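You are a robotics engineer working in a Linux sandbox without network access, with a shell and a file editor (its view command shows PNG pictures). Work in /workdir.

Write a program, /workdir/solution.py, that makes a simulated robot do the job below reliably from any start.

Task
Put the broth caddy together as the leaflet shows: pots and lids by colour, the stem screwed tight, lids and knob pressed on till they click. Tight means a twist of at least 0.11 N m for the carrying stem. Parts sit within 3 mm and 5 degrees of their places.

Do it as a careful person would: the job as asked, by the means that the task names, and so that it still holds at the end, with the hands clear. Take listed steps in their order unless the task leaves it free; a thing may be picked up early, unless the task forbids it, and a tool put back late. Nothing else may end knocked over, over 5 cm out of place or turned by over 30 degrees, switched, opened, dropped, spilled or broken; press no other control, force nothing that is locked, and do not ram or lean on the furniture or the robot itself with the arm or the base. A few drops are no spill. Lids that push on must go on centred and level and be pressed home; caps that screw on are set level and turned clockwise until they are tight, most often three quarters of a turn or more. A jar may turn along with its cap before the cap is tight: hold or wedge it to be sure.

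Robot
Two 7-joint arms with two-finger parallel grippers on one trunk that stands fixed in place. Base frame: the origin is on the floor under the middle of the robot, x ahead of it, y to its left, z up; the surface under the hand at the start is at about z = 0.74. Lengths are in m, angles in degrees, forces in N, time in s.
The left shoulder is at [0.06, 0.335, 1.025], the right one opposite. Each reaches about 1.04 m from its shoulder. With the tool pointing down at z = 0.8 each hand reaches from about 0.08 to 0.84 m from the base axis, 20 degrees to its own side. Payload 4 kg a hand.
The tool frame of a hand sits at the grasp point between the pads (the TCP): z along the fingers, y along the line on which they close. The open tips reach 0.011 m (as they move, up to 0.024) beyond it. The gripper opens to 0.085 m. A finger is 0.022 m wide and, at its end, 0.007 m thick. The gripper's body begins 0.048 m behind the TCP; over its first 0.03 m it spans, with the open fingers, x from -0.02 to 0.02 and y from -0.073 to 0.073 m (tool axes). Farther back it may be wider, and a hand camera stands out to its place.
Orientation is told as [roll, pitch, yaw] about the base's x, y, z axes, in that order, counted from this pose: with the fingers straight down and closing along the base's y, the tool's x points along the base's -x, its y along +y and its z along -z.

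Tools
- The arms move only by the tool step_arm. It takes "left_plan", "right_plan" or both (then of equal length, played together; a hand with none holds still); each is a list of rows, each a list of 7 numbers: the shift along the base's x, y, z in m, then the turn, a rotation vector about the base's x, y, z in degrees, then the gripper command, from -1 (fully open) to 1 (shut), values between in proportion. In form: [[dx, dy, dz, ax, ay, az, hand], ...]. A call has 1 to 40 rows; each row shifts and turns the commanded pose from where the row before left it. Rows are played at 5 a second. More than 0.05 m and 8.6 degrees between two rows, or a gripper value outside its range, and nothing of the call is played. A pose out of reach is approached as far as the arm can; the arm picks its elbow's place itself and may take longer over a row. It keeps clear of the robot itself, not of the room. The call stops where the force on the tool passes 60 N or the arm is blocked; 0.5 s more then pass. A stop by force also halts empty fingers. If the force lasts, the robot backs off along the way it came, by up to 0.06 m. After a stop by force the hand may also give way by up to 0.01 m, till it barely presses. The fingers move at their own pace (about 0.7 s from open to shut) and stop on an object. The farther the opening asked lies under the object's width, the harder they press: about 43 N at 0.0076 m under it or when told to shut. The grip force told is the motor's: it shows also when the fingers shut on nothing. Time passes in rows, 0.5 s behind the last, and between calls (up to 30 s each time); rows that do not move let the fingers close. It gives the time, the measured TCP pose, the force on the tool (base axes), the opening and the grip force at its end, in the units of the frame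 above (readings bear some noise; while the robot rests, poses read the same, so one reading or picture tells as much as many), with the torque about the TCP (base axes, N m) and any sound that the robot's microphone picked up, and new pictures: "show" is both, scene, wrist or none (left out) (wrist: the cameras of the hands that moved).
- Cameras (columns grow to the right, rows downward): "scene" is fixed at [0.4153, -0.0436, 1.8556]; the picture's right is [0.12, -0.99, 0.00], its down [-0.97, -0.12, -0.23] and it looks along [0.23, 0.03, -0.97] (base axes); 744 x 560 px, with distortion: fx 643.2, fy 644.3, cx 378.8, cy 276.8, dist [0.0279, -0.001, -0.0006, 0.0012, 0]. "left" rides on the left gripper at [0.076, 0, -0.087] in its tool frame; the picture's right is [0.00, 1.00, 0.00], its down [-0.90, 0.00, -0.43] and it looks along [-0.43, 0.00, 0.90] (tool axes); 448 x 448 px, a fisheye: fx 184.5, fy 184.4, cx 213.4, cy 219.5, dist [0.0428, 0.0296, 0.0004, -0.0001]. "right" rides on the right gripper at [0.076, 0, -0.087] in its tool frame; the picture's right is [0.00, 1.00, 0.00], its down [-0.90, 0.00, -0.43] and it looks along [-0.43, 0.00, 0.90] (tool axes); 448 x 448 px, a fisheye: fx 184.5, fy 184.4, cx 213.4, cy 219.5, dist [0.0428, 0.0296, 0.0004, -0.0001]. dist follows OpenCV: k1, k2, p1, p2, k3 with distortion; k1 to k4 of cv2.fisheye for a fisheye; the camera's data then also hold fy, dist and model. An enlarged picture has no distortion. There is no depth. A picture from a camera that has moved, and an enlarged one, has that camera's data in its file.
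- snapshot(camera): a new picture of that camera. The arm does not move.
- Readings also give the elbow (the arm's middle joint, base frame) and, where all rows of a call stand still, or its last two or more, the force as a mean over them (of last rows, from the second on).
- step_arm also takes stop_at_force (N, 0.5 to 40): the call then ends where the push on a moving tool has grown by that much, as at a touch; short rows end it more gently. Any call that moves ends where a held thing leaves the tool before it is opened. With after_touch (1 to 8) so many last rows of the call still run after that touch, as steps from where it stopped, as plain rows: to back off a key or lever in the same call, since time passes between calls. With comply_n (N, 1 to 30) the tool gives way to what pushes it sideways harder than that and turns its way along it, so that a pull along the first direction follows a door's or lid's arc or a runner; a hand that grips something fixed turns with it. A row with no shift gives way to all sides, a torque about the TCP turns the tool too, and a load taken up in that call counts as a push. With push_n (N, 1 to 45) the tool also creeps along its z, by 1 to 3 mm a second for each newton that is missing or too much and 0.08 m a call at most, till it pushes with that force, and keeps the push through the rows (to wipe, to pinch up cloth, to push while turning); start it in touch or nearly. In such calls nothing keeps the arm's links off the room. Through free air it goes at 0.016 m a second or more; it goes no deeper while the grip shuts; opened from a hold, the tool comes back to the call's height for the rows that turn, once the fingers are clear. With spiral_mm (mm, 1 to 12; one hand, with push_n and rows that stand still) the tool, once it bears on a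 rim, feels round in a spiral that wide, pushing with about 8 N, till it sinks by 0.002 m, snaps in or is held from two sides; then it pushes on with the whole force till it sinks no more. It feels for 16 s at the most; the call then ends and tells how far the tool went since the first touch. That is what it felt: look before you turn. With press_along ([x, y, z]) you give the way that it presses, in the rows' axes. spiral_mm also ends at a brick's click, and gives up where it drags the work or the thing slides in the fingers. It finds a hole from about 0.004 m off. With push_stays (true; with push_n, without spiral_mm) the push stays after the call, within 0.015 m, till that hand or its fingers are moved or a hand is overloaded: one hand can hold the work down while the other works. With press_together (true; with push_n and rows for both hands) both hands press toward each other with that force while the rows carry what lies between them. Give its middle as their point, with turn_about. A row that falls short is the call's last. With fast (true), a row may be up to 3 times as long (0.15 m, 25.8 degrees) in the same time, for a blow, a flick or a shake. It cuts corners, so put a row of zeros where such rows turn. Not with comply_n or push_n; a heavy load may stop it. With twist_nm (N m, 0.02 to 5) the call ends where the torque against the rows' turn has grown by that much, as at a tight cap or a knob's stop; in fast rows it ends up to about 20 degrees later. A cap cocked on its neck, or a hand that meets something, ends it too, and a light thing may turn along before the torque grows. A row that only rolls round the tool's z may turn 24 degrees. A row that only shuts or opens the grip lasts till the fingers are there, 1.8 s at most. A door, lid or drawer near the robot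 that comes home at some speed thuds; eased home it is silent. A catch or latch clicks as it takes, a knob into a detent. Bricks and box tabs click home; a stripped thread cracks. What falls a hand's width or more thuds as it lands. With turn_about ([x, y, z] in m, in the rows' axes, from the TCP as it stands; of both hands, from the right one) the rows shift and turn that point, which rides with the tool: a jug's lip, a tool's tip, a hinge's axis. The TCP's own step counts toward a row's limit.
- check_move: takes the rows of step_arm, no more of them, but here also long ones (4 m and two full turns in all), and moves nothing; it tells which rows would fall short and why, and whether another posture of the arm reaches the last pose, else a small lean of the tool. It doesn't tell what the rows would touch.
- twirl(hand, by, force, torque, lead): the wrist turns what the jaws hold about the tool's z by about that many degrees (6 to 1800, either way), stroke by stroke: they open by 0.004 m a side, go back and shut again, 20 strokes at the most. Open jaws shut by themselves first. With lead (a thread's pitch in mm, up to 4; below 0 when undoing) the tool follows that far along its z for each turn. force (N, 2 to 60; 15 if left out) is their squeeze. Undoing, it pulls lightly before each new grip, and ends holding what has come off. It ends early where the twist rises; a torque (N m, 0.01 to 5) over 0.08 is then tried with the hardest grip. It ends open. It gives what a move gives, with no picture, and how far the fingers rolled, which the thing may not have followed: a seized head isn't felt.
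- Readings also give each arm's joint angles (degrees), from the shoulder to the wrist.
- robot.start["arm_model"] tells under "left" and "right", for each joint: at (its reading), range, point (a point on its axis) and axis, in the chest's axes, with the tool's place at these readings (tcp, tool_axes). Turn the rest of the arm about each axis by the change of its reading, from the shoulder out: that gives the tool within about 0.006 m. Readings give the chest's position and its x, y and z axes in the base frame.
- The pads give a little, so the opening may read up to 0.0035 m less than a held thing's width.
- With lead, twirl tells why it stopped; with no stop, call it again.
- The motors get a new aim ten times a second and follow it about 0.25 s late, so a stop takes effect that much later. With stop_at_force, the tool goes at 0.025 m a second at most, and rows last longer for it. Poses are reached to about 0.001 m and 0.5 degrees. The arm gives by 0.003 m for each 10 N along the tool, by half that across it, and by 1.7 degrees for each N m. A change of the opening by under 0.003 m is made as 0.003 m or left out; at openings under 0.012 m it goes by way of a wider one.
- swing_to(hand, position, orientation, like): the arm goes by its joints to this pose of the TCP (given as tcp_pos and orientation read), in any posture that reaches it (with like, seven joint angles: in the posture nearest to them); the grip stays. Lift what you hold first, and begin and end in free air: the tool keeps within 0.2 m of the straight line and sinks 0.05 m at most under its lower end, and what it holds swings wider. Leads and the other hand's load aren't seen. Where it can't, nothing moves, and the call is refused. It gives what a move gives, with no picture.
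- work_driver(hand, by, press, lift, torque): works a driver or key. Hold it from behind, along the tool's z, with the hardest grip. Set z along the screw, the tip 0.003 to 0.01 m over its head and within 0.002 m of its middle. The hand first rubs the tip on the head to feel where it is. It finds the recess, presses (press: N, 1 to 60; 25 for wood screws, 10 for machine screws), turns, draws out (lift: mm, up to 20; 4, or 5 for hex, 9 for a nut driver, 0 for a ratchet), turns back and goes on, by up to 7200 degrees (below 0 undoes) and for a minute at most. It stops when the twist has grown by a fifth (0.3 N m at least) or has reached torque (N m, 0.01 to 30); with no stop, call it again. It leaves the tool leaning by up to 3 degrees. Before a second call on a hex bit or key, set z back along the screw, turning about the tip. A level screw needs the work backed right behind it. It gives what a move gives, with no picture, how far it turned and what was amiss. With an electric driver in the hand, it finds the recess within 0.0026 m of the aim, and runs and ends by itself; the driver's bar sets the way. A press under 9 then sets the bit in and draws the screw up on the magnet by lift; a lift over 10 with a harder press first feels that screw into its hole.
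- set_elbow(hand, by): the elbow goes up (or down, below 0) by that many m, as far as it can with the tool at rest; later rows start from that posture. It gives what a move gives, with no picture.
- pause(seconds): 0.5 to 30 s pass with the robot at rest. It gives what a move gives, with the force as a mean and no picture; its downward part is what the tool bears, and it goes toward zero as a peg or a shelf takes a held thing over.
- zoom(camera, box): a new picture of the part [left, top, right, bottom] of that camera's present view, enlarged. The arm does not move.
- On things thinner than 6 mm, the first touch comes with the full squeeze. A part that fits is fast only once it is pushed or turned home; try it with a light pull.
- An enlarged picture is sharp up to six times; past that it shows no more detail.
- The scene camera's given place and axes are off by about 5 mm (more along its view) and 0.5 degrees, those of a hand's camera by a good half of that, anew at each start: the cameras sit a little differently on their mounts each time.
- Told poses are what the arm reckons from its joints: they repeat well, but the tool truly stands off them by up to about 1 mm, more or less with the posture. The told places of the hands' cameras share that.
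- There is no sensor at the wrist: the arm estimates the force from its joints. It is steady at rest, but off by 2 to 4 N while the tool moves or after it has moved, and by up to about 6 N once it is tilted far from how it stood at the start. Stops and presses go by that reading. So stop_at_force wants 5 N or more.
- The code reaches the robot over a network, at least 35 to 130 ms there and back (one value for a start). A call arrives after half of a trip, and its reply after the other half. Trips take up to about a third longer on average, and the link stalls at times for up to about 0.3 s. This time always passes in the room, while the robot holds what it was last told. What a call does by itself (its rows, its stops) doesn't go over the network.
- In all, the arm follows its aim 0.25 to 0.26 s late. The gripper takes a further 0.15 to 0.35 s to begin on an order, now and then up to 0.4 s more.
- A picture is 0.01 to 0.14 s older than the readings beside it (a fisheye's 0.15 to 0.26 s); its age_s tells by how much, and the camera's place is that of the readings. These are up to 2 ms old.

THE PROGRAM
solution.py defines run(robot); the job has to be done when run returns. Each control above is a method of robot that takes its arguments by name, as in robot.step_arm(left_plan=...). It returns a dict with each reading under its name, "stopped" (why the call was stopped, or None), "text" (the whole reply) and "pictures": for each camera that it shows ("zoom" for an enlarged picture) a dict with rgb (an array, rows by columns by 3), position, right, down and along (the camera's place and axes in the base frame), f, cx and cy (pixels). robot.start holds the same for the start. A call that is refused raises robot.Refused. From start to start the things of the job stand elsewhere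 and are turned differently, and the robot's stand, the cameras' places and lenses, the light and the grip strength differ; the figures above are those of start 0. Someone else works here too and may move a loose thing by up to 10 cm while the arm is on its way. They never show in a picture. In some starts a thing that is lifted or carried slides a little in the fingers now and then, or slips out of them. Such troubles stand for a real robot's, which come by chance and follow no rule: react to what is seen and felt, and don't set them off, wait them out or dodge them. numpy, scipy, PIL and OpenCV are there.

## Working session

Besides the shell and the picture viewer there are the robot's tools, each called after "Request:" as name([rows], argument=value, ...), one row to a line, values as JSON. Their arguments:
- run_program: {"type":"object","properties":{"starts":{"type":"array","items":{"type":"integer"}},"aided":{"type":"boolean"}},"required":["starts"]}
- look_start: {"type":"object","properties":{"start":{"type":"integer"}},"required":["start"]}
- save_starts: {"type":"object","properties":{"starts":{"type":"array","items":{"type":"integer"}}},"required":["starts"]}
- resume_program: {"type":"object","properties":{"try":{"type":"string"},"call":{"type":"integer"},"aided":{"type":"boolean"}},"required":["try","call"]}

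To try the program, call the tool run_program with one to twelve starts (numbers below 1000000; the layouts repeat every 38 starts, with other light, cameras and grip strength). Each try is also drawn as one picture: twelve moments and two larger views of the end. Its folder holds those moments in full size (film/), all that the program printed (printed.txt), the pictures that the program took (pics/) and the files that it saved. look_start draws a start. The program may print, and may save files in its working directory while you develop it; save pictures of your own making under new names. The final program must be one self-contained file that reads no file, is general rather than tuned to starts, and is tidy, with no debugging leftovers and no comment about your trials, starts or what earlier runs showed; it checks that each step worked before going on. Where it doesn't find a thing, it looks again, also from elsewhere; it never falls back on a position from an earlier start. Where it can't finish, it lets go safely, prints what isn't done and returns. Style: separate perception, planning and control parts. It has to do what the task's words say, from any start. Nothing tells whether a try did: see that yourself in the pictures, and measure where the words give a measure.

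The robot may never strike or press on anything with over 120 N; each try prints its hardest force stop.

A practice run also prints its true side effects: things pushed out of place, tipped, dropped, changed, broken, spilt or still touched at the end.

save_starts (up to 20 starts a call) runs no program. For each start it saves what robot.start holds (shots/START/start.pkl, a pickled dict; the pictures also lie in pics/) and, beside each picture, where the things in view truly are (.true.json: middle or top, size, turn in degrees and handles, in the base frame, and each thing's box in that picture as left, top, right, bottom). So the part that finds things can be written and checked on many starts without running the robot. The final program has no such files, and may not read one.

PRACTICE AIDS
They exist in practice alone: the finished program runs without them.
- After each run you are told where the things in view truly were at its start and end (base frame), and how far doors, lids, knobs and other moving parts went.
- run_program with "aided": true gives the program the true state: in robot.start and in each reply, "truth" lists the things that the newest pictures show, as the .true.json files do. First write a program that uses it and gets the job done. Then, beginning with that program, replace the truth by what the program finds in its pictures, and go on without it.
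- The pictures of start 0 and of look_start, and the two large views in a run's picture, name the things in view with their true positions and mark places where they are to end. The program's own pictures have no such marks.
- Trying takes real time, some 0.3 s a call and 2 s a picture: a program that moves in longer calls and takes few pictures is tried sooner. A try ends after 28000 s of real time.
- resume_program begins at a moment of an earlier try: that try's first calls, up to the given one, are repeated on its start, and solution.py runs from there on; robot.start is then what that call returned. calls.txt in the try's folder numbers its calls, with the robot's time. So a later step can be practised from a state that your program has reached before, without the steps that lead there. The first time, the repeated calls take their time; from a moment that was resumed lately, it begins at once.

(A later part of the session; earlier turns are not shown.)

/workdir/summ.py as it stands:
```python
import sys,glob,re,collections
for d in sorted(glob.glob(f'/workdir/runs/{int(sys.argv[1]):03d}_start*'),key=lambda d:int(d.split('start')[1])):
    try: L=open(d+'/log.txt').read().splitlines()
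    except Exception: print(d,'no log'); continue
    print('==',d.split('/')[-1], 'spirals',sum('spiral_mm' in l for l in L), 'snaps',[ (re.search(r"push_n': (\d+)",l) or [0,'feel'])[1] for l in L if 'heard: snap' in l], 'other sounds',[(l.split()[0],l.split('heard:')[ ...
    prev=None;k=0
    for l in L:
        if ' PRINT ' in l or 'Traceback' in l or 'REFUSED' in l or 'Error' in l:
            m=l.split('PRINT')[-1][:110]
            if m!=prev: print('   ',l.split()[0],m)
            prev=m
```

Request:
run_program(starts=[35,30,29,73,38,39,40,41,51,54,58,60], aided=true)

```text
start 35: the program ran to its end; ended at 653 s after 340 calls; force stops 0; side effects: none; picture: runs/016_start35/film.png
truly, at the start (base frame, m): broth caddy middle [0.643, -0.111, 0.759], turned -176.0 degrees; red broth pot middle [0.672, 0.076, 0.777], turned -121.0 degrees; yellow broth pot middle [0.572, 0.309, 0.775], turned 21.0 degrees; green broth pot middle [0.785, 0.253, 0.777], turned 136.0 degrees; blue broth pot middle [0.691, 0.216, 0.777], turned 146.0 degrees; white broth pot middle [0.524, 0.072, 0.777], turned -138.0 degrees; carrying stem middle [0.738, 0.112, 0.761], turned -166.0 degrees; carrying knob middle [0.764, -0.39, 0.76], turned -49.0 degrees; red pot lid middle [0.579, -0.522, 0.759], turned -113.0 degrees; yellow pot lid middle [0.75, -0.322, 0.76], turned -90.0 degrees; green pot lid middle [0.66, -0.322, 0.76], turned -90.0 degrees; blue pot lid middle [0.669, -0.504, 0.76], turned -101.0 degrees; white pot lid middle [0.57, -0.322, 0.76], turned -90.0 degrees; lid board middle [0.68, -0.382, 0.744], turned -90.0 degrees; pot board middle [0.68, 0.162, 0.744], turned -90.0 degrees
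truly, at the end (base frame, m): broth caddy middle [0.647, -0.111, 0.759], turned -179.0 degrees; red broth pot middle [0.607, -0.058, 0.773], turned -147.0 degrees; yellow broth pot middle [0.583, -0.133, 0.773], turned 46.0 degrees; green broth pot middle [0.648, -0.178, 0.773], turned 105.0 degrees; blue broth pot middle [0.711, -0.131, 0.773], turned -169.0 degrees; white broth pot middle [0.685, -0.057, 0.773], turned -113.0 degrees; carrying stem middle [0.647, -0.111, 0.811], turned -125.0 degrees; carrying knob middle [0.647, -0.111, 0.858], turned -73.0 degrees; red pot lid middle [0.607, -0.058, 0.808], turned -68.0 degrees; yellow pot lid middle [0.583, -0.133, 0.808], turned -94.0 degrees; green pot lid middle [0.648, -0.178, 0.808], turned -71.0 degrees; blue pot lid middle [0.711, -0.131, 0.808], turned -108.0 degrees; white pot lid middle [0.685, -0.057, 0.808], turned -139.0 degrees; lid board middle [0.68, -0.382, 0.744], turned -90.0 degrees; pot board middle [0.68, 0.162, 0.744], turned -90.0 degrees
truly, parts that move: brown mailer right inner wall turns from 90 (shut) to 0 (open) degrees: 0 at the start, 0 to 0 on the way, 0 at the end; brown mailer right wall top turns from 90 (shut) to 0 (open) degrees: 0 at the start, 0 to 0 on the way, 0 at the end
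The caddy is put together.

start 30: the program ran to its end; ended at 821 s after 376 calls; force stops 0; side effects: none; picture: runs/016_start30/film.png
truly, at the start (base frame, m): broth caddy middle [0.642, 0.033, 0.759], turned -92.0 degrees; red broth pot middle [0.66, 0.252, 0.777], turned -90.0 degrees; yellow broth pot middle [0.559, 0.463, 0.774], turned 7.0 degrees; green broth pot middle [0.779, 0.328, 0.777], turned 94.0 degrees; blue broth pot middle [0.678, 0.462, 0.774], turned 168.0 degrees; white broth pot middle [0.506, 0.239, 0.774], turned 178.0 degrees; carrying stem middle [0.781, 0.267, 0.76], turned 112.0 degrees; carrying knob middle [0.775, -0.266, 0.76], turned -170.0 degrees; red pot lid middle [0.532, -0.363, 0.76], turned -3.0 degrees; yellow pot lid middle [0.767, -0.166, 0.76], turned 30.0 degrees; green pot lid middle [0.66, -0.172, 0.76], turned -90.0 degrees; blue pot lid middle [0.662, -0.343, 0.76], turned -107.0 degrees; white pot lid middle [0.537, -0.184, 0.76], turned 34.0 degrees; lid board middle [0.68, -0.232, 0.744], turned -90.0 degrees; pot board middle [0.68, 0.312, 0.744], turned -90.0 degrees
truly, at the end (base frame, m): broth caddy middle [0.647, 0.038, 0.759], turned -91.0 degrees; red broth pot middle [0.592, 0.0, 0.773], turned 19.0 degrees; yellow broth pot middle [0.666, -0.027, 0.773], turned -43.0 degrees; green broth pot middle [0.714, 0.036, 0.773], turned 31.0 degrees; white broth pot middle [0.594, 0.079, 0.773], turned 50.0 degrees; carrying stem middle [0.647, 0.038, 0.811], turned -163.0 degrees; carrying knob middle [0.647, 0.038, 0.858], turned -170.0 degrees; red pot lid middle [0.592, 0.0, 0.808], turned -59.0 degrees; yellow pot lid middle [0.666, -0.027, 0.808], turned 70.0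 degrees; green pot lid middle [0.714, 0.036, 0.808], turned -99.0 degrees; blue pot lid middle [0.669, 0.101, 0.808], turned -82.0 degrees; white pot lid middle [0.594, 0.079, 0.808], turned -46.0 degrees; pot board middle [0.68, 0.312, 0.744], turned -90.0 degrees; lid board middle [0.68, -0.232, 0.744], turned -90.0 degrees; green sauce pot middle [0.51, -0.75, 0.764], turned -90.0 degrees; green sauce lid middle [0.4, -0.755, 0.752], turned -90.0 degrees
truly, parts that move: brown mailer right inner wall turns from 90 (shut) to 0 (open) degrees: 0 at the start, 0 to 0 on the way, 0 at the end
The caddy is put together.

start 29: the program ran to its end; ended at 941 s after 414 calls; force stops 0; side effects: none; picture: runs/016_start29/film.png
truly, at the start (base frame, m): broth caddy middle [0.641, -0.116, 0.759], turned -87.0 degrees; red broth pot middle [0.66, 0.102, 0.777], turned -90.0 degrees; yellow broth pot middle [0.566, 0.255, 0.777], turned 10.0 degrees; green broth pot middle [0.754, 0.285, 0.777], turned 30.0 degrees; blue broth pot middle [0.699, 0.189, 0.777], turned 31.0 degrees; white broth pot middle [0.585, 0.065, 0.777], turned 115.0 degrees; carrying stem middle [0.734, 0.071, 0.76], turned -10.0 degrees; carrying knob middle [0.784, -0.434, 0.76], turned -25.0 degrees; red pot lid middle [0.588, -0.418, 0.76], turned -111.0 degrees; yellow pot lid middle [0.764, -0.298, 0.76], turned -60.0 degrees; green pot lid middle [0.66, -0.322, 0.76], turned -90.0 degrees; blue pot lid middle [0.701, -0.409, 0.76], turned 35.0 degrees; white pot lid middle [0.57, -0.322, 0.76], turned -90.0 degrees; lid board middle [0.68, -0.382, 0.744], turned -90.0 degrees; pot board middle [0.68, 0.162, 0.744], turned -90.0 degrees
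truly, at the end (base frame, m): broth caddy middle [0.645, -0.119, 0.759], turned -89.0 degrees; red broth pot middle [0.591, -0.16, 0.773], turned 23.0 degrees; yellow broth pot middle [0.666, -0.183, 0.773], turned 21.0 degrees; green broth pot middle [0.712, -0.118, 0.773], turned -30.0 degrees; blue broth pot middle [0.664, -0.055, 0.773], turned 142.0 degrees; white broth pot middle [0.59, -0.081, 0.773], turned 142.0 degrees; carrying stem middle [0.645, -0.119, 0.811], turned -146.0 degrees; carrying knob middle [0.645, -0.119, 0.858], turned 6.0 degrees; red pot lid middle [0.591, -0.16, 0.808], turned -139.0 degrees; yellow pot lid middle [0.666, -0.183, 0.808], turned -47.0 degrees; green pot lid middle [0.712, -0.118, 0.808], turned -100.0 degrees; blue pot lid middle [0.664, -0.055, 0.808], turned 57.0 degrees; white pot lid middle [0.59, -0.081, 0.808], turned -169.0 degrees; lid board middle [0.68, -0.382, 0.744], turned -90.0 degrees; pot board middle [0.68, 0.162, 0.744], turned -90.0 degrees
truly, parts that move: brown mailer right inner wall turns from 90 (shut) to 0 (open) degrees: 0 at the start, 0 to 0 on the way, 0 at the end; brown mailer right wall top turns from 90 (shut) to 0 (open) degrees: 0 at the start, 0 to 0 on the way, 0 at the end; brown mailer right front ear turns from 90 (shut) to 0 (open) degrees: -0 at the start, -0 to -0 on the way, -0 at the end
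The caddy is put together.

start 73: the program ran to its end; ended at 711 s after 366 calls; force stops 0; side effects: none; picture: runs/016_start73/film.png
truly, at the start (base frame, m): broth caddy middle [0.643, -0.111, 0.759], turned -176.0 degrees; red broth pot middle [0.672, 0.076, 0.777], turned -121.0 degrees; yellow broth pot middle [0.572, 0.309, 0.775], turned 21.0 degrees; green broth pot middle [0.785, 0.253, 0.777], turned 136.0 degrees; blue broth pot middle [0.691, 0.216, 0.777], turned 146.0 degrees; white broth pot middle [0.524, 0.072, 0.777], turned -138.0 degrees; carrying stem middle [0.738, 0.112, 0.761], turned -166.0 degrees; carrying knob middle [0.764, -0.39, 0.76], turned -49.0 degrees; red pot lid middle [0.579, -0.522, 0.759], turned -113.0 degrees; yellow pot lid middle [0.75, -0.322, 0.76], turned -90.0 degrees; green pot lid middle [0.66, -0.322, 0.76], turned -90.0 degrees; blue pot lid middle [0.669, -0.504, 0.76], turned -101.0 degrees; white pot lid middle [0.57, -0.322, 0.76], turned -90.0 degrees; lid board middle [0.68, -0.382, 0.744], turned -90.0 degrees; pot board middle [0.68, 0.162, 0.744], turned -90.0 degrees
truly, at the end (base frame, m): broth caddy middle [0.642, -0.112, 0.759], turned -178.0 degrees; red broth pot middle [0.601, -0.06, 0.773], turned -150.0 degrees; yellow broth pot middle [0.578, -0.135, 0.773], turned 48.0 degrees; green broth pot middle [0.644, -0.179, 0.773], turned 117.0 degrees; blue broth pot middle [0.707, -0.131, 0.773], turned 177.0 degrees; white broth pot middle [0.68, -0.057, 0.773], turned -111.0 degrees; carrying stem middle [0.642, -0.112, 0.811], turned -128.0 degrees; carrying knob middle [0.642, -0.112, 0.858], turned -75.0 degrees; red pot lid middle [0.601, -0.06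, 0.808], turned -55.0 degrees; yellow pot lid middle [0.578, -0.135, 0.808], turned -105.0 degrees; green pot lid middle [0.644, -0.179, 0.808], turned -64.0 degrees; blue pot lid middle [0.707, -0.131, 0.808], turned -100.0 degrees; white pot lid middle [0.68, -0.057, 0.808], turned -156.0 degrees; broth cube pack middle [0.56, 0.61, 0.749], turned -6.0 degrees; lid board middle [0.68, -0.382, 0.744], turned -90.0 degrees; brown mailer right inner wall middle [0.408, 0.666, 0.741], turned to 0.0 degrees (shut 90.0, open 0.0)
truly, parts that move: brown mailer right inner wall turns from 90 (shut) to 0 (open) degrees: 0 at the start, 0 to 0 on the way, 0 at the end; brown mailer right wall top turns from 90 (shut) to 0 (open) degrees: 0 at the start, 0 to 0 on the way, 0 at the end
The caddy is put together.

start 38: the program ran to its end; ended at 740 s after 374 calls; force stops 0; side effects: none; picture: runs/016_start38/film.png
truly, at the start (base frame, m): broth caddy middle [0.669, -0.063, 0.759], turned 13.0 degrees; red broth pot middle [0.667, 0.123, 0.777], turned 101.0 degrees; yellow broth pot middle [0.537, 0.307, 0.777], turned -90.0 degrees; green broth pot middle [0.748, 0.365, 0.774], turned -18.0 degrees; blue broth pot middle [0.643, 0.358, 0.775], turned 178.0 degrees; white broth pot middle [0.546, 0.172, 0.777], turned 2.0 degrees; carrying stem middle [0.79, 0.14, 0.76], turned 57.0 degrees; carrying knob middle [0.773, -0.484, 0.756], turned 180.0 degrees; red pot lid middle [0.584, -0.462, 0.76], turned 39.0 degrees; yellow pot lid middle [0.737, -0.242, 0.76], turned -100.0 degrees; green pot lid middle [0.66, -0.272, 0.76], turned -90.0 degrees; blue pot lid middle [0.681, -0.374, 0.76], turned 162.0 degrees; white pot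 lid middle [0.563, -0.292, 0.76], turned -12.0 degrees; pot board middle [0.68, 0.212, 0.744], turned -90.0 degrees; lid board middle [0.68, -0.332, 0.744], turned -90.0 degrees
truly, at the end (base frame, m): broth caddy middle [0.669, -0.061, 0.759], turned 8.0 degrees; red broth pot middle [0.716, -0.109, 0.773], turned 46.0 degrees; yellow broth pot middle [0.729, -0.032, 0.773], turned 18.0 degrees; green broth pot middle [0.659, 0.004, 0.773], turned -93.0 degrees; blue broth pot middle [0.603, -0.051, 0.773], turned -149.0 degrees; white broth pot middle [0.638, -0.121, 0.773], turned 23.0 degrees; carrying stem middle [0.669, -0.061, 0.811], turned -166.0 degrees; carrying knob middle [0.669, -0.061, 0.858], turned 28.0 degrees; red pot lid middle [0.716, -0.109, 0.808], turned 20.0 degrees; yellow pot lid middle [0.729, -0.032, 0.808], turned -115.0 degrees; green pot lid middle [0.659, 0.004, 0.808], turned -78.0 degrees; blue pot lid middle [0.603, -0.051, 0.808], turned 173.0 degrees; white pot lid middle [0.638, -0.121, 0.808], turned -90.0 degrees; broth cube pack middle [0.56, 0.66, 0.749], turned -6.0 degrees; lid board middle [0.68, -0.332, 0.744], turned -90.0 degrees; brown mailer right inner wall middle [0.407, 0.716, 0.741], turned to 0.0 degrees (shut 90.0, open 0.0)
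truly, parts that move: brown mailer right inner wall turns from 90 (shut) to 0 (open) degrees: 0 at the start, 0 to 0 on the way, 0 at the end; brown mailer right wall top turns from 90 (shut) to 0 (open) degrees: 0 at the start, 0 to 0 on the way, 0 at the end
The caddy is put together.

start 39: the program ran to its end; ended at 1422 s after 390 calls; force stops 0; side effects: caddy pot white is still touched; picture: runs/016_start39/film.png
truly, at the start (base frame, m): broth caddy middle [0.564, -0.068, 0.759], turned -97.0 degrees; red broth pot middle [0.647, 0.127, 0.777], turned -63.0 degrees; yellow broth pot middle [0.531, 0.276, 0.777], turned 39.0 degrees; green broth pot middle [0.707, 0.208, 0.777], turned 6.0 degrees; blue broth pot middle [0.659, 0.353, 0.775], turned 72.0 degrees; white broth pot middle [0.461, 0.171, 0.777], turned 22.0 degrees; carrying stem middle [0.722, 0.119, 0.76], turned -163.0 degrees; carrying knob middle [0.777, -0.367, 0.76], turned 3.0 degrees; red pot lid middle [0.549, -0.355, 0.76], turned 59.0 degrees; yellow pot lid middle [0.74, -0.213, 0.76], turned -122.0 degrees; green pot lid middle [0.649, -0.277, 0.76], turned 38.0 degrees; blue pot lid middle [0.603, -0.445, 0.76], turned -14.0 degrees; white pot lid middle [0.526, -0.235, 0.76], turned 51.0 degrees; lid board middle [0.624, -0.336, 0.744], turned -91.0 degrees; pot board middle [0.606, 0.211, 0.744], turned -95.0 degrees
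truly, at the end (base frame, m): broth caddy middle [0.563, -0.073, 0.759], turned -100.0 degrees; red broth pot middle [0.503, -0.102, 0.773], turned 10.0 degrees; yellow broth pot middle [0.572, -0.139, 0.773], turned -4.0 degrees; green broth pot middle [0.628, -0.085, 0.773], turned 49.0 degrees; blue broth pot middle [0.594, -0.013, 0.773], turned 68.0 degrees; carrying stem middle [0.563, -0.073, 0.811], turned -126.0 degrees; carrying knob middle [0.777, -0.367, 0.76], turned 3.0 degrees; red pot lid middle [0.549, -0.355, 0.76], turned 59.0 degrees; yellow pot lid middle [0.74, -0.213, 0.76], turned -122.0 degrees; green pot lid middle [0.649, -0.277, 0.76], turned 38.0 degrees; blue pot lid middle [0.603, -0.445, 0.76], turned -14.0 degrees; white pot lid middle [0.526, -0.235, 0.76], turned 51.0 degrees; lid board middle [0.624, -0.336, 0.744], turned -91.0 degrees; broth cube pack middle [0.51, 0.66, 0.749], turned -6.0 degrees; pot board middle [0.606, 0.211, 0.744], turned -95.0 degrees; brown mailer right inner wall middle [0.358, 0.716, 0.741], turned to 0.0 degrees (shut 90.0, open 0.0)
truly, parts that move: brown mailer right inner wall turns from 90 (shut) to 0 (open) degrees: 0 at the start, 0 to 0 on the way, 0 at the end; brown mailer right back ear turns from 90 (shut) to 0 (open) degrees: 0 at the start, 0 to 0 on the way, 0 at the end
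Not done: white pot, white lid, blue lid, green lid, yellow lid, red lid, knob

start 40: the program ran to its end; ended at 636 s after 326 calls; force stops 0; side effects: none; picture: runs/016_start40/film.png
truly, at the start (base frame, m): broth caddy middle [0.591, -0.066, 0.759], turned -86.0 degrees; red broth pot middle [0.61, 0.152, 0.777], turned -90.0 degrees; yellow broth pot middle [0.477, 0.323, 0.777], turned 68.0 degrees; green broth pot middle [0.635, 0.254, 0.777], turned 129.0 degrees; blue broth pot middle [0.561, 0.364, 0.774], turned -161.0 degrees; white broth pot middle [0.45, 0.126, 0.773], turned -116.0 degrees; carrying stem middle [0.716, 0.157, 0.76], turned 127.0 degrees; carrying knob middle [0.754, -0.447, 0.76], turned 173.0 degrees; red pot lid middle [0.485, -0.401, 0.76], turned 167.0 degrees; yellow pot lid middle [0.736, -0.26, 0.76], turned 30.0 degrees; green pot lid middle [0.61, -0.272, 0.76], turned -90.0 degrees; blue pot lid middle [0.675, -0.458, 0.76], turned -164.0 degrees; white pot lid middle [0.543, -0.257, 0.76], turned -5.0 degrees; pot board middle [0.63, 0.212, 0.744], turned -90.0 degrees; lid board middle [0.63, -0.332, 0.744], turned -90.0 degrees
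truly, at the end (base frame, m): broth caddy middle [0.59, -0.068, 0.759], turned -88.0 degrees; red broth pot middle [0.538, -0.109, 0.773], turned 73.0 degrees; yellow broth pot middle [0.613, -0.131, 0.773], turned 140.0 degrees; green broth pot middle [0.657, -0.066, 0.773], turned 98.0 degrees; blue broth pot middle [0.608, -0.004, 0.773], turned -47.0 degrees; white broth pot middle [0.535, -0.031, 0.773], turned 145.0 degrees; carrying stem middle [0.59, -0.068, 0.811], turned -16.0 degrees; carrying knob middle [0.59, -0.068, 0.858], turned 176.0 degrees; red pot lid middle [0.538, -0.109, 0.808], turned -165.0 degrees; yellow pot lid middle [0.613, -0.131, 0.808], turned 53.0 degrees; green pot lid middle [0.657, -0.066, 0.808], turned -96.0 degrees; blue pot lid middle [0.608, -0.004, 0.808], turned -135.0 degrees; white pot lid middle [0.535, -0.031, 0.808], turned -84.0 degrees; lid board middle [0.63, -0.332, 0.744], turned -90.0 degrees; broth cube pack middle [0.51, 0.66, 0.749], turned -6.0 degrees; pot board middle [0.63, 0.212, 0.744], turned -90.0 degrees
truly, parts that move: brown mailer right inner wall turns from 90 (shut) to 0 (open) degrees: 0 at the start, 0 to 0 on the way, 0 at the end
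The caddy is put together.

start 41: the program ran to its end; ended at 667 s after 347 calls; force stops 0; side effects: none; picture: runs/016_start41/film.png
truly, at the start (base frame, m): broth caddy middle [0.632, -0.013, 0.759], turned -90.0 degrees; red broth pot middle [0.683, 0.165, 0.777], turned -163.0 degrees; yellow broth pot middle [0.523, 0.242, 0.777], turned -6.0 degrees; green broth pot middle [0.758, 0.268, 0.777], turned 47.0 degrees; blue broth pot middle [0.648, 0.285, 0.777], turned -25.0 degrees; white broth pot middle [0.567, 0.141, 0.777], turned -3.0 degrees; carrying stem middle [0.821, 0.137, 0.76], turned 137.0 degrees; carrying knob middle [0.807, -0.389, 0.76], turned -58.0 degrees; red pot lid middle [0.574, -0.412, 0.76], turned -59.0 degrees; yellow pot lid middle [0.756, -0.177, 0.76], turned 150.0 degrees; green pot lid middle [0.66, -0.222, 0.76], turned -90.0 degrees; blue pot lid middle [0.723, -0.427, 0.757], turned 116.0 degrees; white pot lid middle [0.549, -0.222, 0.76], turned 135.0 degrees; lid board middle [0.68, -0.282, 0.744], turned -90.0 degrees; pot board middle [0.68, 0.262, 0.744], turned -90.0 degrees
truly, at the end (base frame, m): broth caddy middle [0.638, -0.011, 0.759], turned -95.0 degrees; red broth pot middle [0.581, -0.046, 0.773], turned -54.0 degrees; yellow broth pot middle [0.652, -0.077, 0.773], turned 31.0 degrees; green broth pot middle [0.704, -0.018, 0.773], turned -13.0 degrees; blue broth pot middle [0.664, 0.05, 0.773], turned 72.0 degrees; white broth pot middle [0.587, 0.033, 0.773], turned 14.0 degrees; carrying stem middle [0.638, -0.011, 0.811], turned -116.0 degrees; carrying knob middle [0.638, -0.011, 0.858], turned -32.0 degrees; red pot lid middle [0.581, -0.046, 0.808],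 turned -92.0 degrees; yellow pot lid middle [0.652, -0.077, 0.808], turned -159.0 degrees; green pot lid middle [0.704, -0.018, 0.808], turned -133.0 degrees; blue pot lid middle [0.664, 0.05, 0.808], turned -178.0 degrees; white pot lid middle [0.587, 0.033, 0.808], turned 56.0 degrees; lid board middle [0.68, -0.282, 0.744], turned -90.0 degrees; pot board middle [0.68, 0.262, 0.744], turned -90.0 degrees; green sauce pot middle [0.51, -0.8, 0.764], turned -90.0 degrees
The caddy is put together.

start 51: the program ran to its end; ended at 658 s after 354 calls; force stops 0; side effects: none; picture: runs/016_start51/film.png
truly, at the start (base frame, m): broth caddy middle [0.611, 0.007, 0.759], turned -179.0 degrees; red broth pot middle [0.66, 0.202, 0.777], turned -90.0 degrees; yellow broth pot middle [0.592, 0.409, 0.775], turned -147.0 degrees; green broth pot middle [0.786, 0.273, 0.777], turned -23.0 degrees; blue broth pot middle [0.671, 0.284, 0.777], turned -176.0 degrees; white broth pot middle [0.556, 0.227, 0.777], turned 160.0 degrees; carrying stem middle [0.735, 0.071, 0.753], turned 51.0 degrees; carrying knob middle [0.783, -0.351, 0.76], turned -91.0 degrees; red pot lid middle [0.57, -0.342, 0.76], turned -90.0 degrees; yellow pot lid middle [0.774, -0.163, 0.76], turned 89.0 degrees; green pot lid middle [0.66, -0.222, 0.76], turned -90.0 degrees; blue pot lid middle [0.66, -0.37, 0.76], turned -21.0 degrees; white pot lid middle [0.573, -0.257, 0.76], turned 164.0 degrees; lid board middle [0.68, -0.282, 0.744], turned -90.0 degrees; pot board middle [0.68, 0.262, 0.744], turned -90.0 degrees
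truly, at the end (base frame, m): broth caddy middle [0.602, 0.016, 0.759], turned -177.0 degrees; red broth pot middle [0.56, 0.068, 0.773], turned -128.0 degrees; yellow broth pot middle [0.539, -0.009, 0.773], turned -89.0 degrees; green broth pot middle [0.606, -0.051, 0.773], turned -88.0 degrees; blue broth pot middle [0.666, -0.001, 0.773], turned -125.0 degrees; white broth pot middle [0.638, 0.072, 0.773], turned 167.0 degrees; carrying stem middle [0.602, 0.016, 0.811], turned -146.0 degrees; carrying knob middle [0.602, 0.016, 0.858], turned -94.0 degrees; red pot lid middle [0.56, 0.068, 0.808], turned -69.0 degrees; yellow pot lid middle [0.539, -0.009, 0.808], turned 115.0 degrees; green pot lid middle [0.606, -0.051, 0.808], turned -83.0 degrees; blue pot lid middle [0.666, -0.001, 0.808], turned -46.0 degrees; white pot lid middle [0.638, 0.072, 0.808], turned 127.0 degrees; lid board middle [0.68, -0.282, 0.744], turned -90.0 degrees; pot board middle [0.68, 0.262, 0.744], turned -90.0 degrees; broth cube pack middle [0.56, 0.71, 0.749], turned -6.0 degrees
truly, parts that move: brown mailer right inner wall turns from 90 (shut) to 0 (open) degrees: 0 at the start, 0 to 0 on the way, 0 at the end
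The caddy is put together.

start 54: the program ran to its end; ended at 657 s after 341 calls; force stops 0; side effects: none; picture: runs/016_start54/film.png
truly, at the start (base frame, m): broth caddy middle [0.712, -0.01, 0.759], turned -7.0 degrees; red broth pot middle [0.662, 0.174, 0.777], turned -118.0 degrees; yellow broth pot middle [0.588, 0.395, 0.777], turned 165.0 degrees; green broth pot middle [0.768, 0.246, 0.777], turned 100.0 degrees; blue broth pot middle [0.647, 0.292, 0.777], turned 9.0 degrees; white broth pot middle [0.504, 0.18, 0.774], turned 3.0 degrees; carrying stem middle [0.742, 0.182, 0.76], turned -132.0 degrees; carrying knob middle [0.793, -0.372, 0.76], turned -161.0 degrees; red pot lid middle [0.538, -0.284, 0.76], turned -162.0 degrees; yellow pot lid middle [0.78, -0.229, 0.76], turned -86.0 degrees; green pot lid middle [0.66, -0.222, 0.76], turned -90.0 degrees; blue pot lid middle [0.698, -0.341, 0.76], turned -159.0 degrees; white pot lid middle [0.567, -0.185, 0.76], turned 128.0 degrees; pot board middle [0.68, 0.262, 0.744], turned -90.0 degrees; lid board middle [0.68, -0.282, 0.744], turned -90.0 degrees
truly, at the end (base frame, m): broth caddy middle [0.638, -0.008, 0.759], turned -5.0 degrees; red broth pot middle [0.672, -0.066, 0.773], turned 175.0 degrees; yellow broth pot middle [0.703, 0.007, 0.773], turned -92.0 degrees; green broth pot middle [0.643, 0.059, 0.773], turned 61.0 degrees; blue broth pot middle [0.576, 0.018, 0.773], turned 52.0 degrees; white broth pot middle [0.594, -0.058, 0.773], turned -63.0 degrees; carrying stem middle [0.638, -0.008, 0.811], turned -147.0 degrees; carrying knob middle [0.638, -0.008, 0.858], turned -106.0 degrees; red pot lid middle [0.672, -0.066, 0.808],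 turned 175.0 degrees; yellow pot lid middle [0.703, 0.007, 0.808], turned -113.0 degrees; green pot lid middle [0.643, 0.059, 0.808], turned -73.0 degrees; blue pot lid middle [0.576, 0.018, 0.808], turned -175.0 degrees; white pot lid middle [0.594, -0.058, 0.808], turned 80.0 degrees; lid board middle [0.68, -0.282, 0.744], turned -90.0 degrees; pot board middle [0.68, 0.262, 0.744], turned -90.0 degrees; broth cube pack middle [0.56, 0.71, 0.749], turned -6.0 degrees
truly, parts that move: brown mailer right inner wall turns from 90 (shut) to 0 (open) degrees: 0 at the start, 0 to 0 on the way, 0 at the end
The caddy is put together.

start 58: the program ran to its end; ended at 699 s after 355 calls; force stops 0; side effects: none; picture: runs/016_start58/film.png
truly, at the start (base frame, m): broth caddy middle [0.587, -0.063, 0.759], turned -93.0 degrees; red broth pot middle [0.633, 0.146, 0.777], turned -125.0 degrees; yellow broth pot middle [0.451, 0.252, 0.773], turned -17.0 degrees; green broth pot middle [0.725, 0.278, 0.777], turned 64.0 degrees; blue broth pot middle [0.579, 0.24, 0.777], turned 175.0 degrees; white broth pot middle [0.471, 0.089, 0.777], turned 178.0 degrees; carrying stem middle [0.741, 0.11, 0.76], turned -75.0 degrees; carrying knob middle [0.769, -0.409, 0.76], turned 73.0 degrees; red pot lid middle [0.475, -0.371, 0.76], turned -129.0 degrees; yellow pot lid middle [0.747, -0.19, 0.758], turned -117.0 degrees; green pot lid middle [0.619, -0.277, 0.76], turned -70.0 degrees; blue pot lid middle [0.678, -0.397, 0.76], turned -113.0 degrees; white pot lid middle [0.495, -0.254, 0.76], turned 71.0 degrees; pot board middle [0.63, 0.212, 0.744], turned -90.0 degrees; lid board middle [0.63, -0.332, 0.744], turned -90.0 degrees
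truly, at the end (base frame, m): broth caddy middle [0.592, -0.063, 0.759], turned -94.0 degrees; red broth pot middle [0.536, -0.1, 0.773], turned 173.0 degrees; yellow broth pot middle [0.609, -0.128, 0.773], turned -48.0 degrees; green broth pot middle [0.659, -0.068, 0.773], turned 7.0 degrees; blue broth pot middle [0.617, -0.001, 0.773], turned -66.0 degrees; white broth pot middle [0.54, -0.021, 0.773], turned -156.0 degrees; carrying stem middle [0.592, -0.063, 0.811], turned -141.0 degrees; carrying knob middle [0.592, -0.063, 0.858], turned 151.0 degrees; red pot lid middle [0.536, -0.1, 0.808], turned -173.0 degrees; yellow pot lid middle [0.609, -0.128, 0.808], turned -80.0 degrees; green pot lid middle [0.659, -0.068, 0.808], turned -76.0 degrees; blue pot lid middle [0.617, -0.001, 0.808], turned -79.0 degrees; white pot lid middle [0.54, -0.021, 0.808], turned -11.0 degrees; lid board middle [0.63, -0.332, 0.744], turned -90.0 degrees; broth cube pack middle [0.51, 0.66, 0.749], turned -6.0 degrees; pot board middle [0.63, 0.212, 0.744], turned -90.0 degrees
truly, parts that move: brown mailer right inner wall turns from 90 (shut) to 0 (open) degrees: 0 at the start, 0 to 0 on the way, 0 at the end
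The caddy is put together.

start 60: the program ran to its end; ended at 652 s after 347 calls; force stops 0; side effects: none; picture: runs/016_start60/film.png
truly, at the start (base frame, m): broth caddy middle [0.609, -0.052, 0.759], turned -4.0 degrees; red broth pot middle [0.687, 0.128, 0.777], turned 49.0 degrees; yellow broth pot middle [0.561, 0.227, 0.777], turned 34.0 degrees; green broth pot middle [0.793, 0.314, 0.777], turned 32.0 degrees; blue broth pot middle [0.66, 0.364, 0.774], turned -52.0 degrees; white broth pot middle [0.575, 0.119, 0.777], turned 87.0 degrees; carrying stem middle [0.78, 0.125, 0.76], turned 84.0 degrees; carrying knob middle [0.771, -0.362, 0.76], turned 103.0 degrees; red pot lid middle [0.574, -0.413, 0.76], turned -160.0 degrees; yellow pot lid middle [0.774, -0.23, 0.76], turned -4.0 degrees; green pot lid middle [0.66, -0.272, 0.76], turned -90.0 degrees; blue pot lid middle [0.698, -0.481, 0.756], turned 145.0 degrees; white pot lid middle [0.55, -0.268, 0.76], turned -79.0 degrees; pot board middle [0.68, 0.212, 0.744], turned -90.0 degrees
truly, at the end (base frame, m): broth caddy middle [0.608, -0.048, 0.759], turned -7.0 degrees; red broth pot middle [0.64, -0.107, 0.773], turned -21.0 degrees; yellow broth pot middle [0.673, -0.036, 0.773], turned 145.0 degrees; green broth pot middle [0.617, 0.018, 0.773], turned -38.0 degrees; blue broth pot middle [0.547, -0.02, 0.773], turned -47.0 degrees; white broth pot middle [0.562, -0.096, 0.773], turned 87.0 degrees; carrying stem middle [0.608, -0.048, 0.811], turned -102.0 degrees; carrying knob middle [0.608, -0.048, 0.858], turned 87.0 degrees; red pot lid middle [0.64, -0.107, 0.808], turned -100.0 degrees; yellow pot lid middle [0.673, -0.036, 0.808], turned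 -34.0 degrees; green pot lid middle [0.617, 0.018, 0.808], turned -63.0 degrees; blue pot lid middle [0.547, -0.02, 0.808], turned 123.0 degrees; white pot lid middle [0.562, -0.096, 0.808], turned -129.0 degrees; lid board middle [0.68, -0.332, 0.744], turned -90.0 degrees; pot board middle [0.68, 0.212, 0.744], turned -90.0 degrees
truly, parts that move: brown mailer right inner wall turns from 90 (shut) to 0 (open) degrees: 0 at the start, 0 to 0 on the way, 0 at the end
The caddy is put together.
```

```bash
cd /workdir && python summ.py 16 | cut -c1-150; grep -n "pull_caddy\|find_caddy\|calibrate\|SWING" runs/016_start54/log.txt | cut -c1-200; grep SWING -A1 runs/016*/log.txt | cut -c1-220
```

```text
== 016_start29 spirals 0 snaps ['24', '24', '24', '24', '24', '24'] other sounds []
    39  stem: it is no longer where it was
    387  knob: it is no longer where it was
    414  The caddy is put together.
== 016_start30 spirals 0 snaps ['24', '24', '24', '24', '24', '24'] other sounds [('329', ' thud')]
    44  stem: it slipped out of the fingers
    329  red lid: it slipped out of the fingers
    376  The caddy is put together.
== 016_start35 spirals 0 snaps ['24', '24', '24', '24', '24', '24'] other sounds []
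    340  The caddy is put together.
== 016_start38 spirals 0 snaps ['24', '24', '24', '24', '24', '24'] other sounds [('203', ' thud')]
    203  white lid: it slipped out of the fingers
    374  The caddy is put together.
== 016_start39 spirals 0 snaps [] other sounds [('108', ' thud')]
    108  white pot: it slipped out of the fingers
    156  white pot: it is not to be seen
    390  Not done: white pot, white lid, blue lid, green lid, yellow lid, red lid, knob
== 016_start40 spirals 0 snaps ['24', '24', '24', '24', '24', '24'] other sounds []
    326  The caddy is put together.
== 016_start41 spirals 0 snaps ['24', '24', '24', '24', '24', '24'] other sounds []
    347  The caddy is put together.
== 016_start51 spirals 0 snaps ['24', '24', '24', '24', '24', '24'] other sounds []
    139  blue pot: the fingers met something on their way down
    354  The caddy is put together.
== 016_start54 spirals 0 snaps ['24', '24', '24', '24', '24', '24'] other sounds []
    341  The caddy is put together.
== 016_start58 spirals 0 snaps ['24', '24', '24', '24', '24', '24'] other sounds []
    128  blue pot: the fingers did not close on it as planned
    129  blue pot: it is no longer where it was
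    355  The caddy is put together.
== 016_start60 spirals 0 snaps ['24', '24', '24', '24', '24', '24'] other sounds []
    108  white pot: the fingers did not close on it as planned
    109  white pot: it is no longer where it was
    347  The caddy is put together.
== 016_start73 spirals 0 snaps ['24', '24', '24', '24', '24', '24'] other sounds []
    215  white lid: the fingers did not close on it as planned
    216  white lid: it is no longer where it was
    366  The caddy is put together.
1:   0    0.0 > calibrate left
5:   4    7.2  < find_caddy True [ 0.7113 -0.0088  0.766 ] tilt 0.0@0 ERR [-0.7  1.2  0. ] truetilt 0 yaw -7.0 sup 0.97 vis 0.98 cpu 0.4
9:  10   18.6 < calibrate [-0.0015 -0.0029  0.0009] [-0.2227  0.0249  0.3482] caddy [ 0.7125 -0.0097  0.766 ] tilt 0.0@0 ERR [0.5 0.3 0. ] truetilt 0 yaw -7.0 cpu 1.4
19:  18   23.4 > calibrate right
23:  22   44.4  < find_caddy True [ 0.7132 -0.01    0.766 ] tilt 0.0@0 ERR [ 1.2 -0.   0. ] truetilt 0 yaw -7.0 sup 0.95 vis 0.99 cpu 0.4
27:  28   55.9 < calibrate [ 0.0019 -0.0015  0.0003] [ 0.0536 -0.3626  0.1242] caddy [ 0.7132 -0.0092  0.766 ] tilt 0.0@0 ERR [1.2 0.8 0. ] truetilt 0 yaw -7.0 cpu 1.4
38:  36   60.7 > pull_caddy [np.float64(0.026000000000000002)]
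44:  42   85.4  < find_caddy True [ 0.6343 -0.008   0.766 ] tilt 0.0@0 ERR [1.3 1.  0. ] truetilt 0 yaw -3.0 sup 0.96 vis 0.98 cpu 0.4
runs/016_start29/log.txt:  73  232.2 SWING joints [-38.1, 21.7, -31.1, 97.8, 12.3, 63.8, 93.5]
runs/016_start29/log.txt-  73  232.2   .swing R 0r {'position': [0.46, -0.44, 0.97], 'orientation': [0.0, 0.0, -90.0], 'like': [-38, 22, -30, 98, 12, 64, 93]} -> [ 0.4592 -0.4398  0.9702] [0.1, 0.0, -90.0] F[-1.3, 0.6, -
--
runs/016_start35/log.txt:   2   14.3 SWING joints [-36.9, 21.5, -29.1, 97.6, 11.3, 63.9, 94.6]
runs/016_start35/log.txt-   2   14.3   .swing R 0r {'position': [0.46, -0.44, 0.97], 'orientation': [0.0, 0.0, -90.0], 'like': [-38, 22, -30, 98, 12, 64, 93]} -> [ 0.4601 -0.4403  0.9707] [0.0, 0.2, -89.9] F[2.9, -0.3, -
--
runs/016_start41/log.txt:   2    9.5 SWING joints [-36.2, 21.3, -28.2, 97.8, 11.0, 63.5, 94.9]
runs/016_start41/log.txt-   2    9.5   .swing L 0r {'position': [0.46, 0.44, 0.97], 'orientation': [0.0, 0.0, 90.0], 'like': [-38, 22, -30, 98, 12, 64, 93]} -> [0.4601 0.44   0.9702] [-0.2, 0.1, 89.9] F[-1.7, 0.3, -0.2] 
--
runs/016_start73/log.txt:   2   14.3 SWING joints [-37.2, 21.8, -29.8, 97.5, 11.8, 64.1, 93.7]
runs/016_start73/log.txt-   2   14.3   .swing R 0r {'position': [0.46, -0.44, 0.97], 'orientation': [0.0, 0.0, -90.0], 'like': [-38, 22, -30, 98, 12, 64, 93]} -> [ 0.4602 -0.4396  0.9702] [-0.1, 0.1, -90.1] F[0.6, 0.9, -
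```

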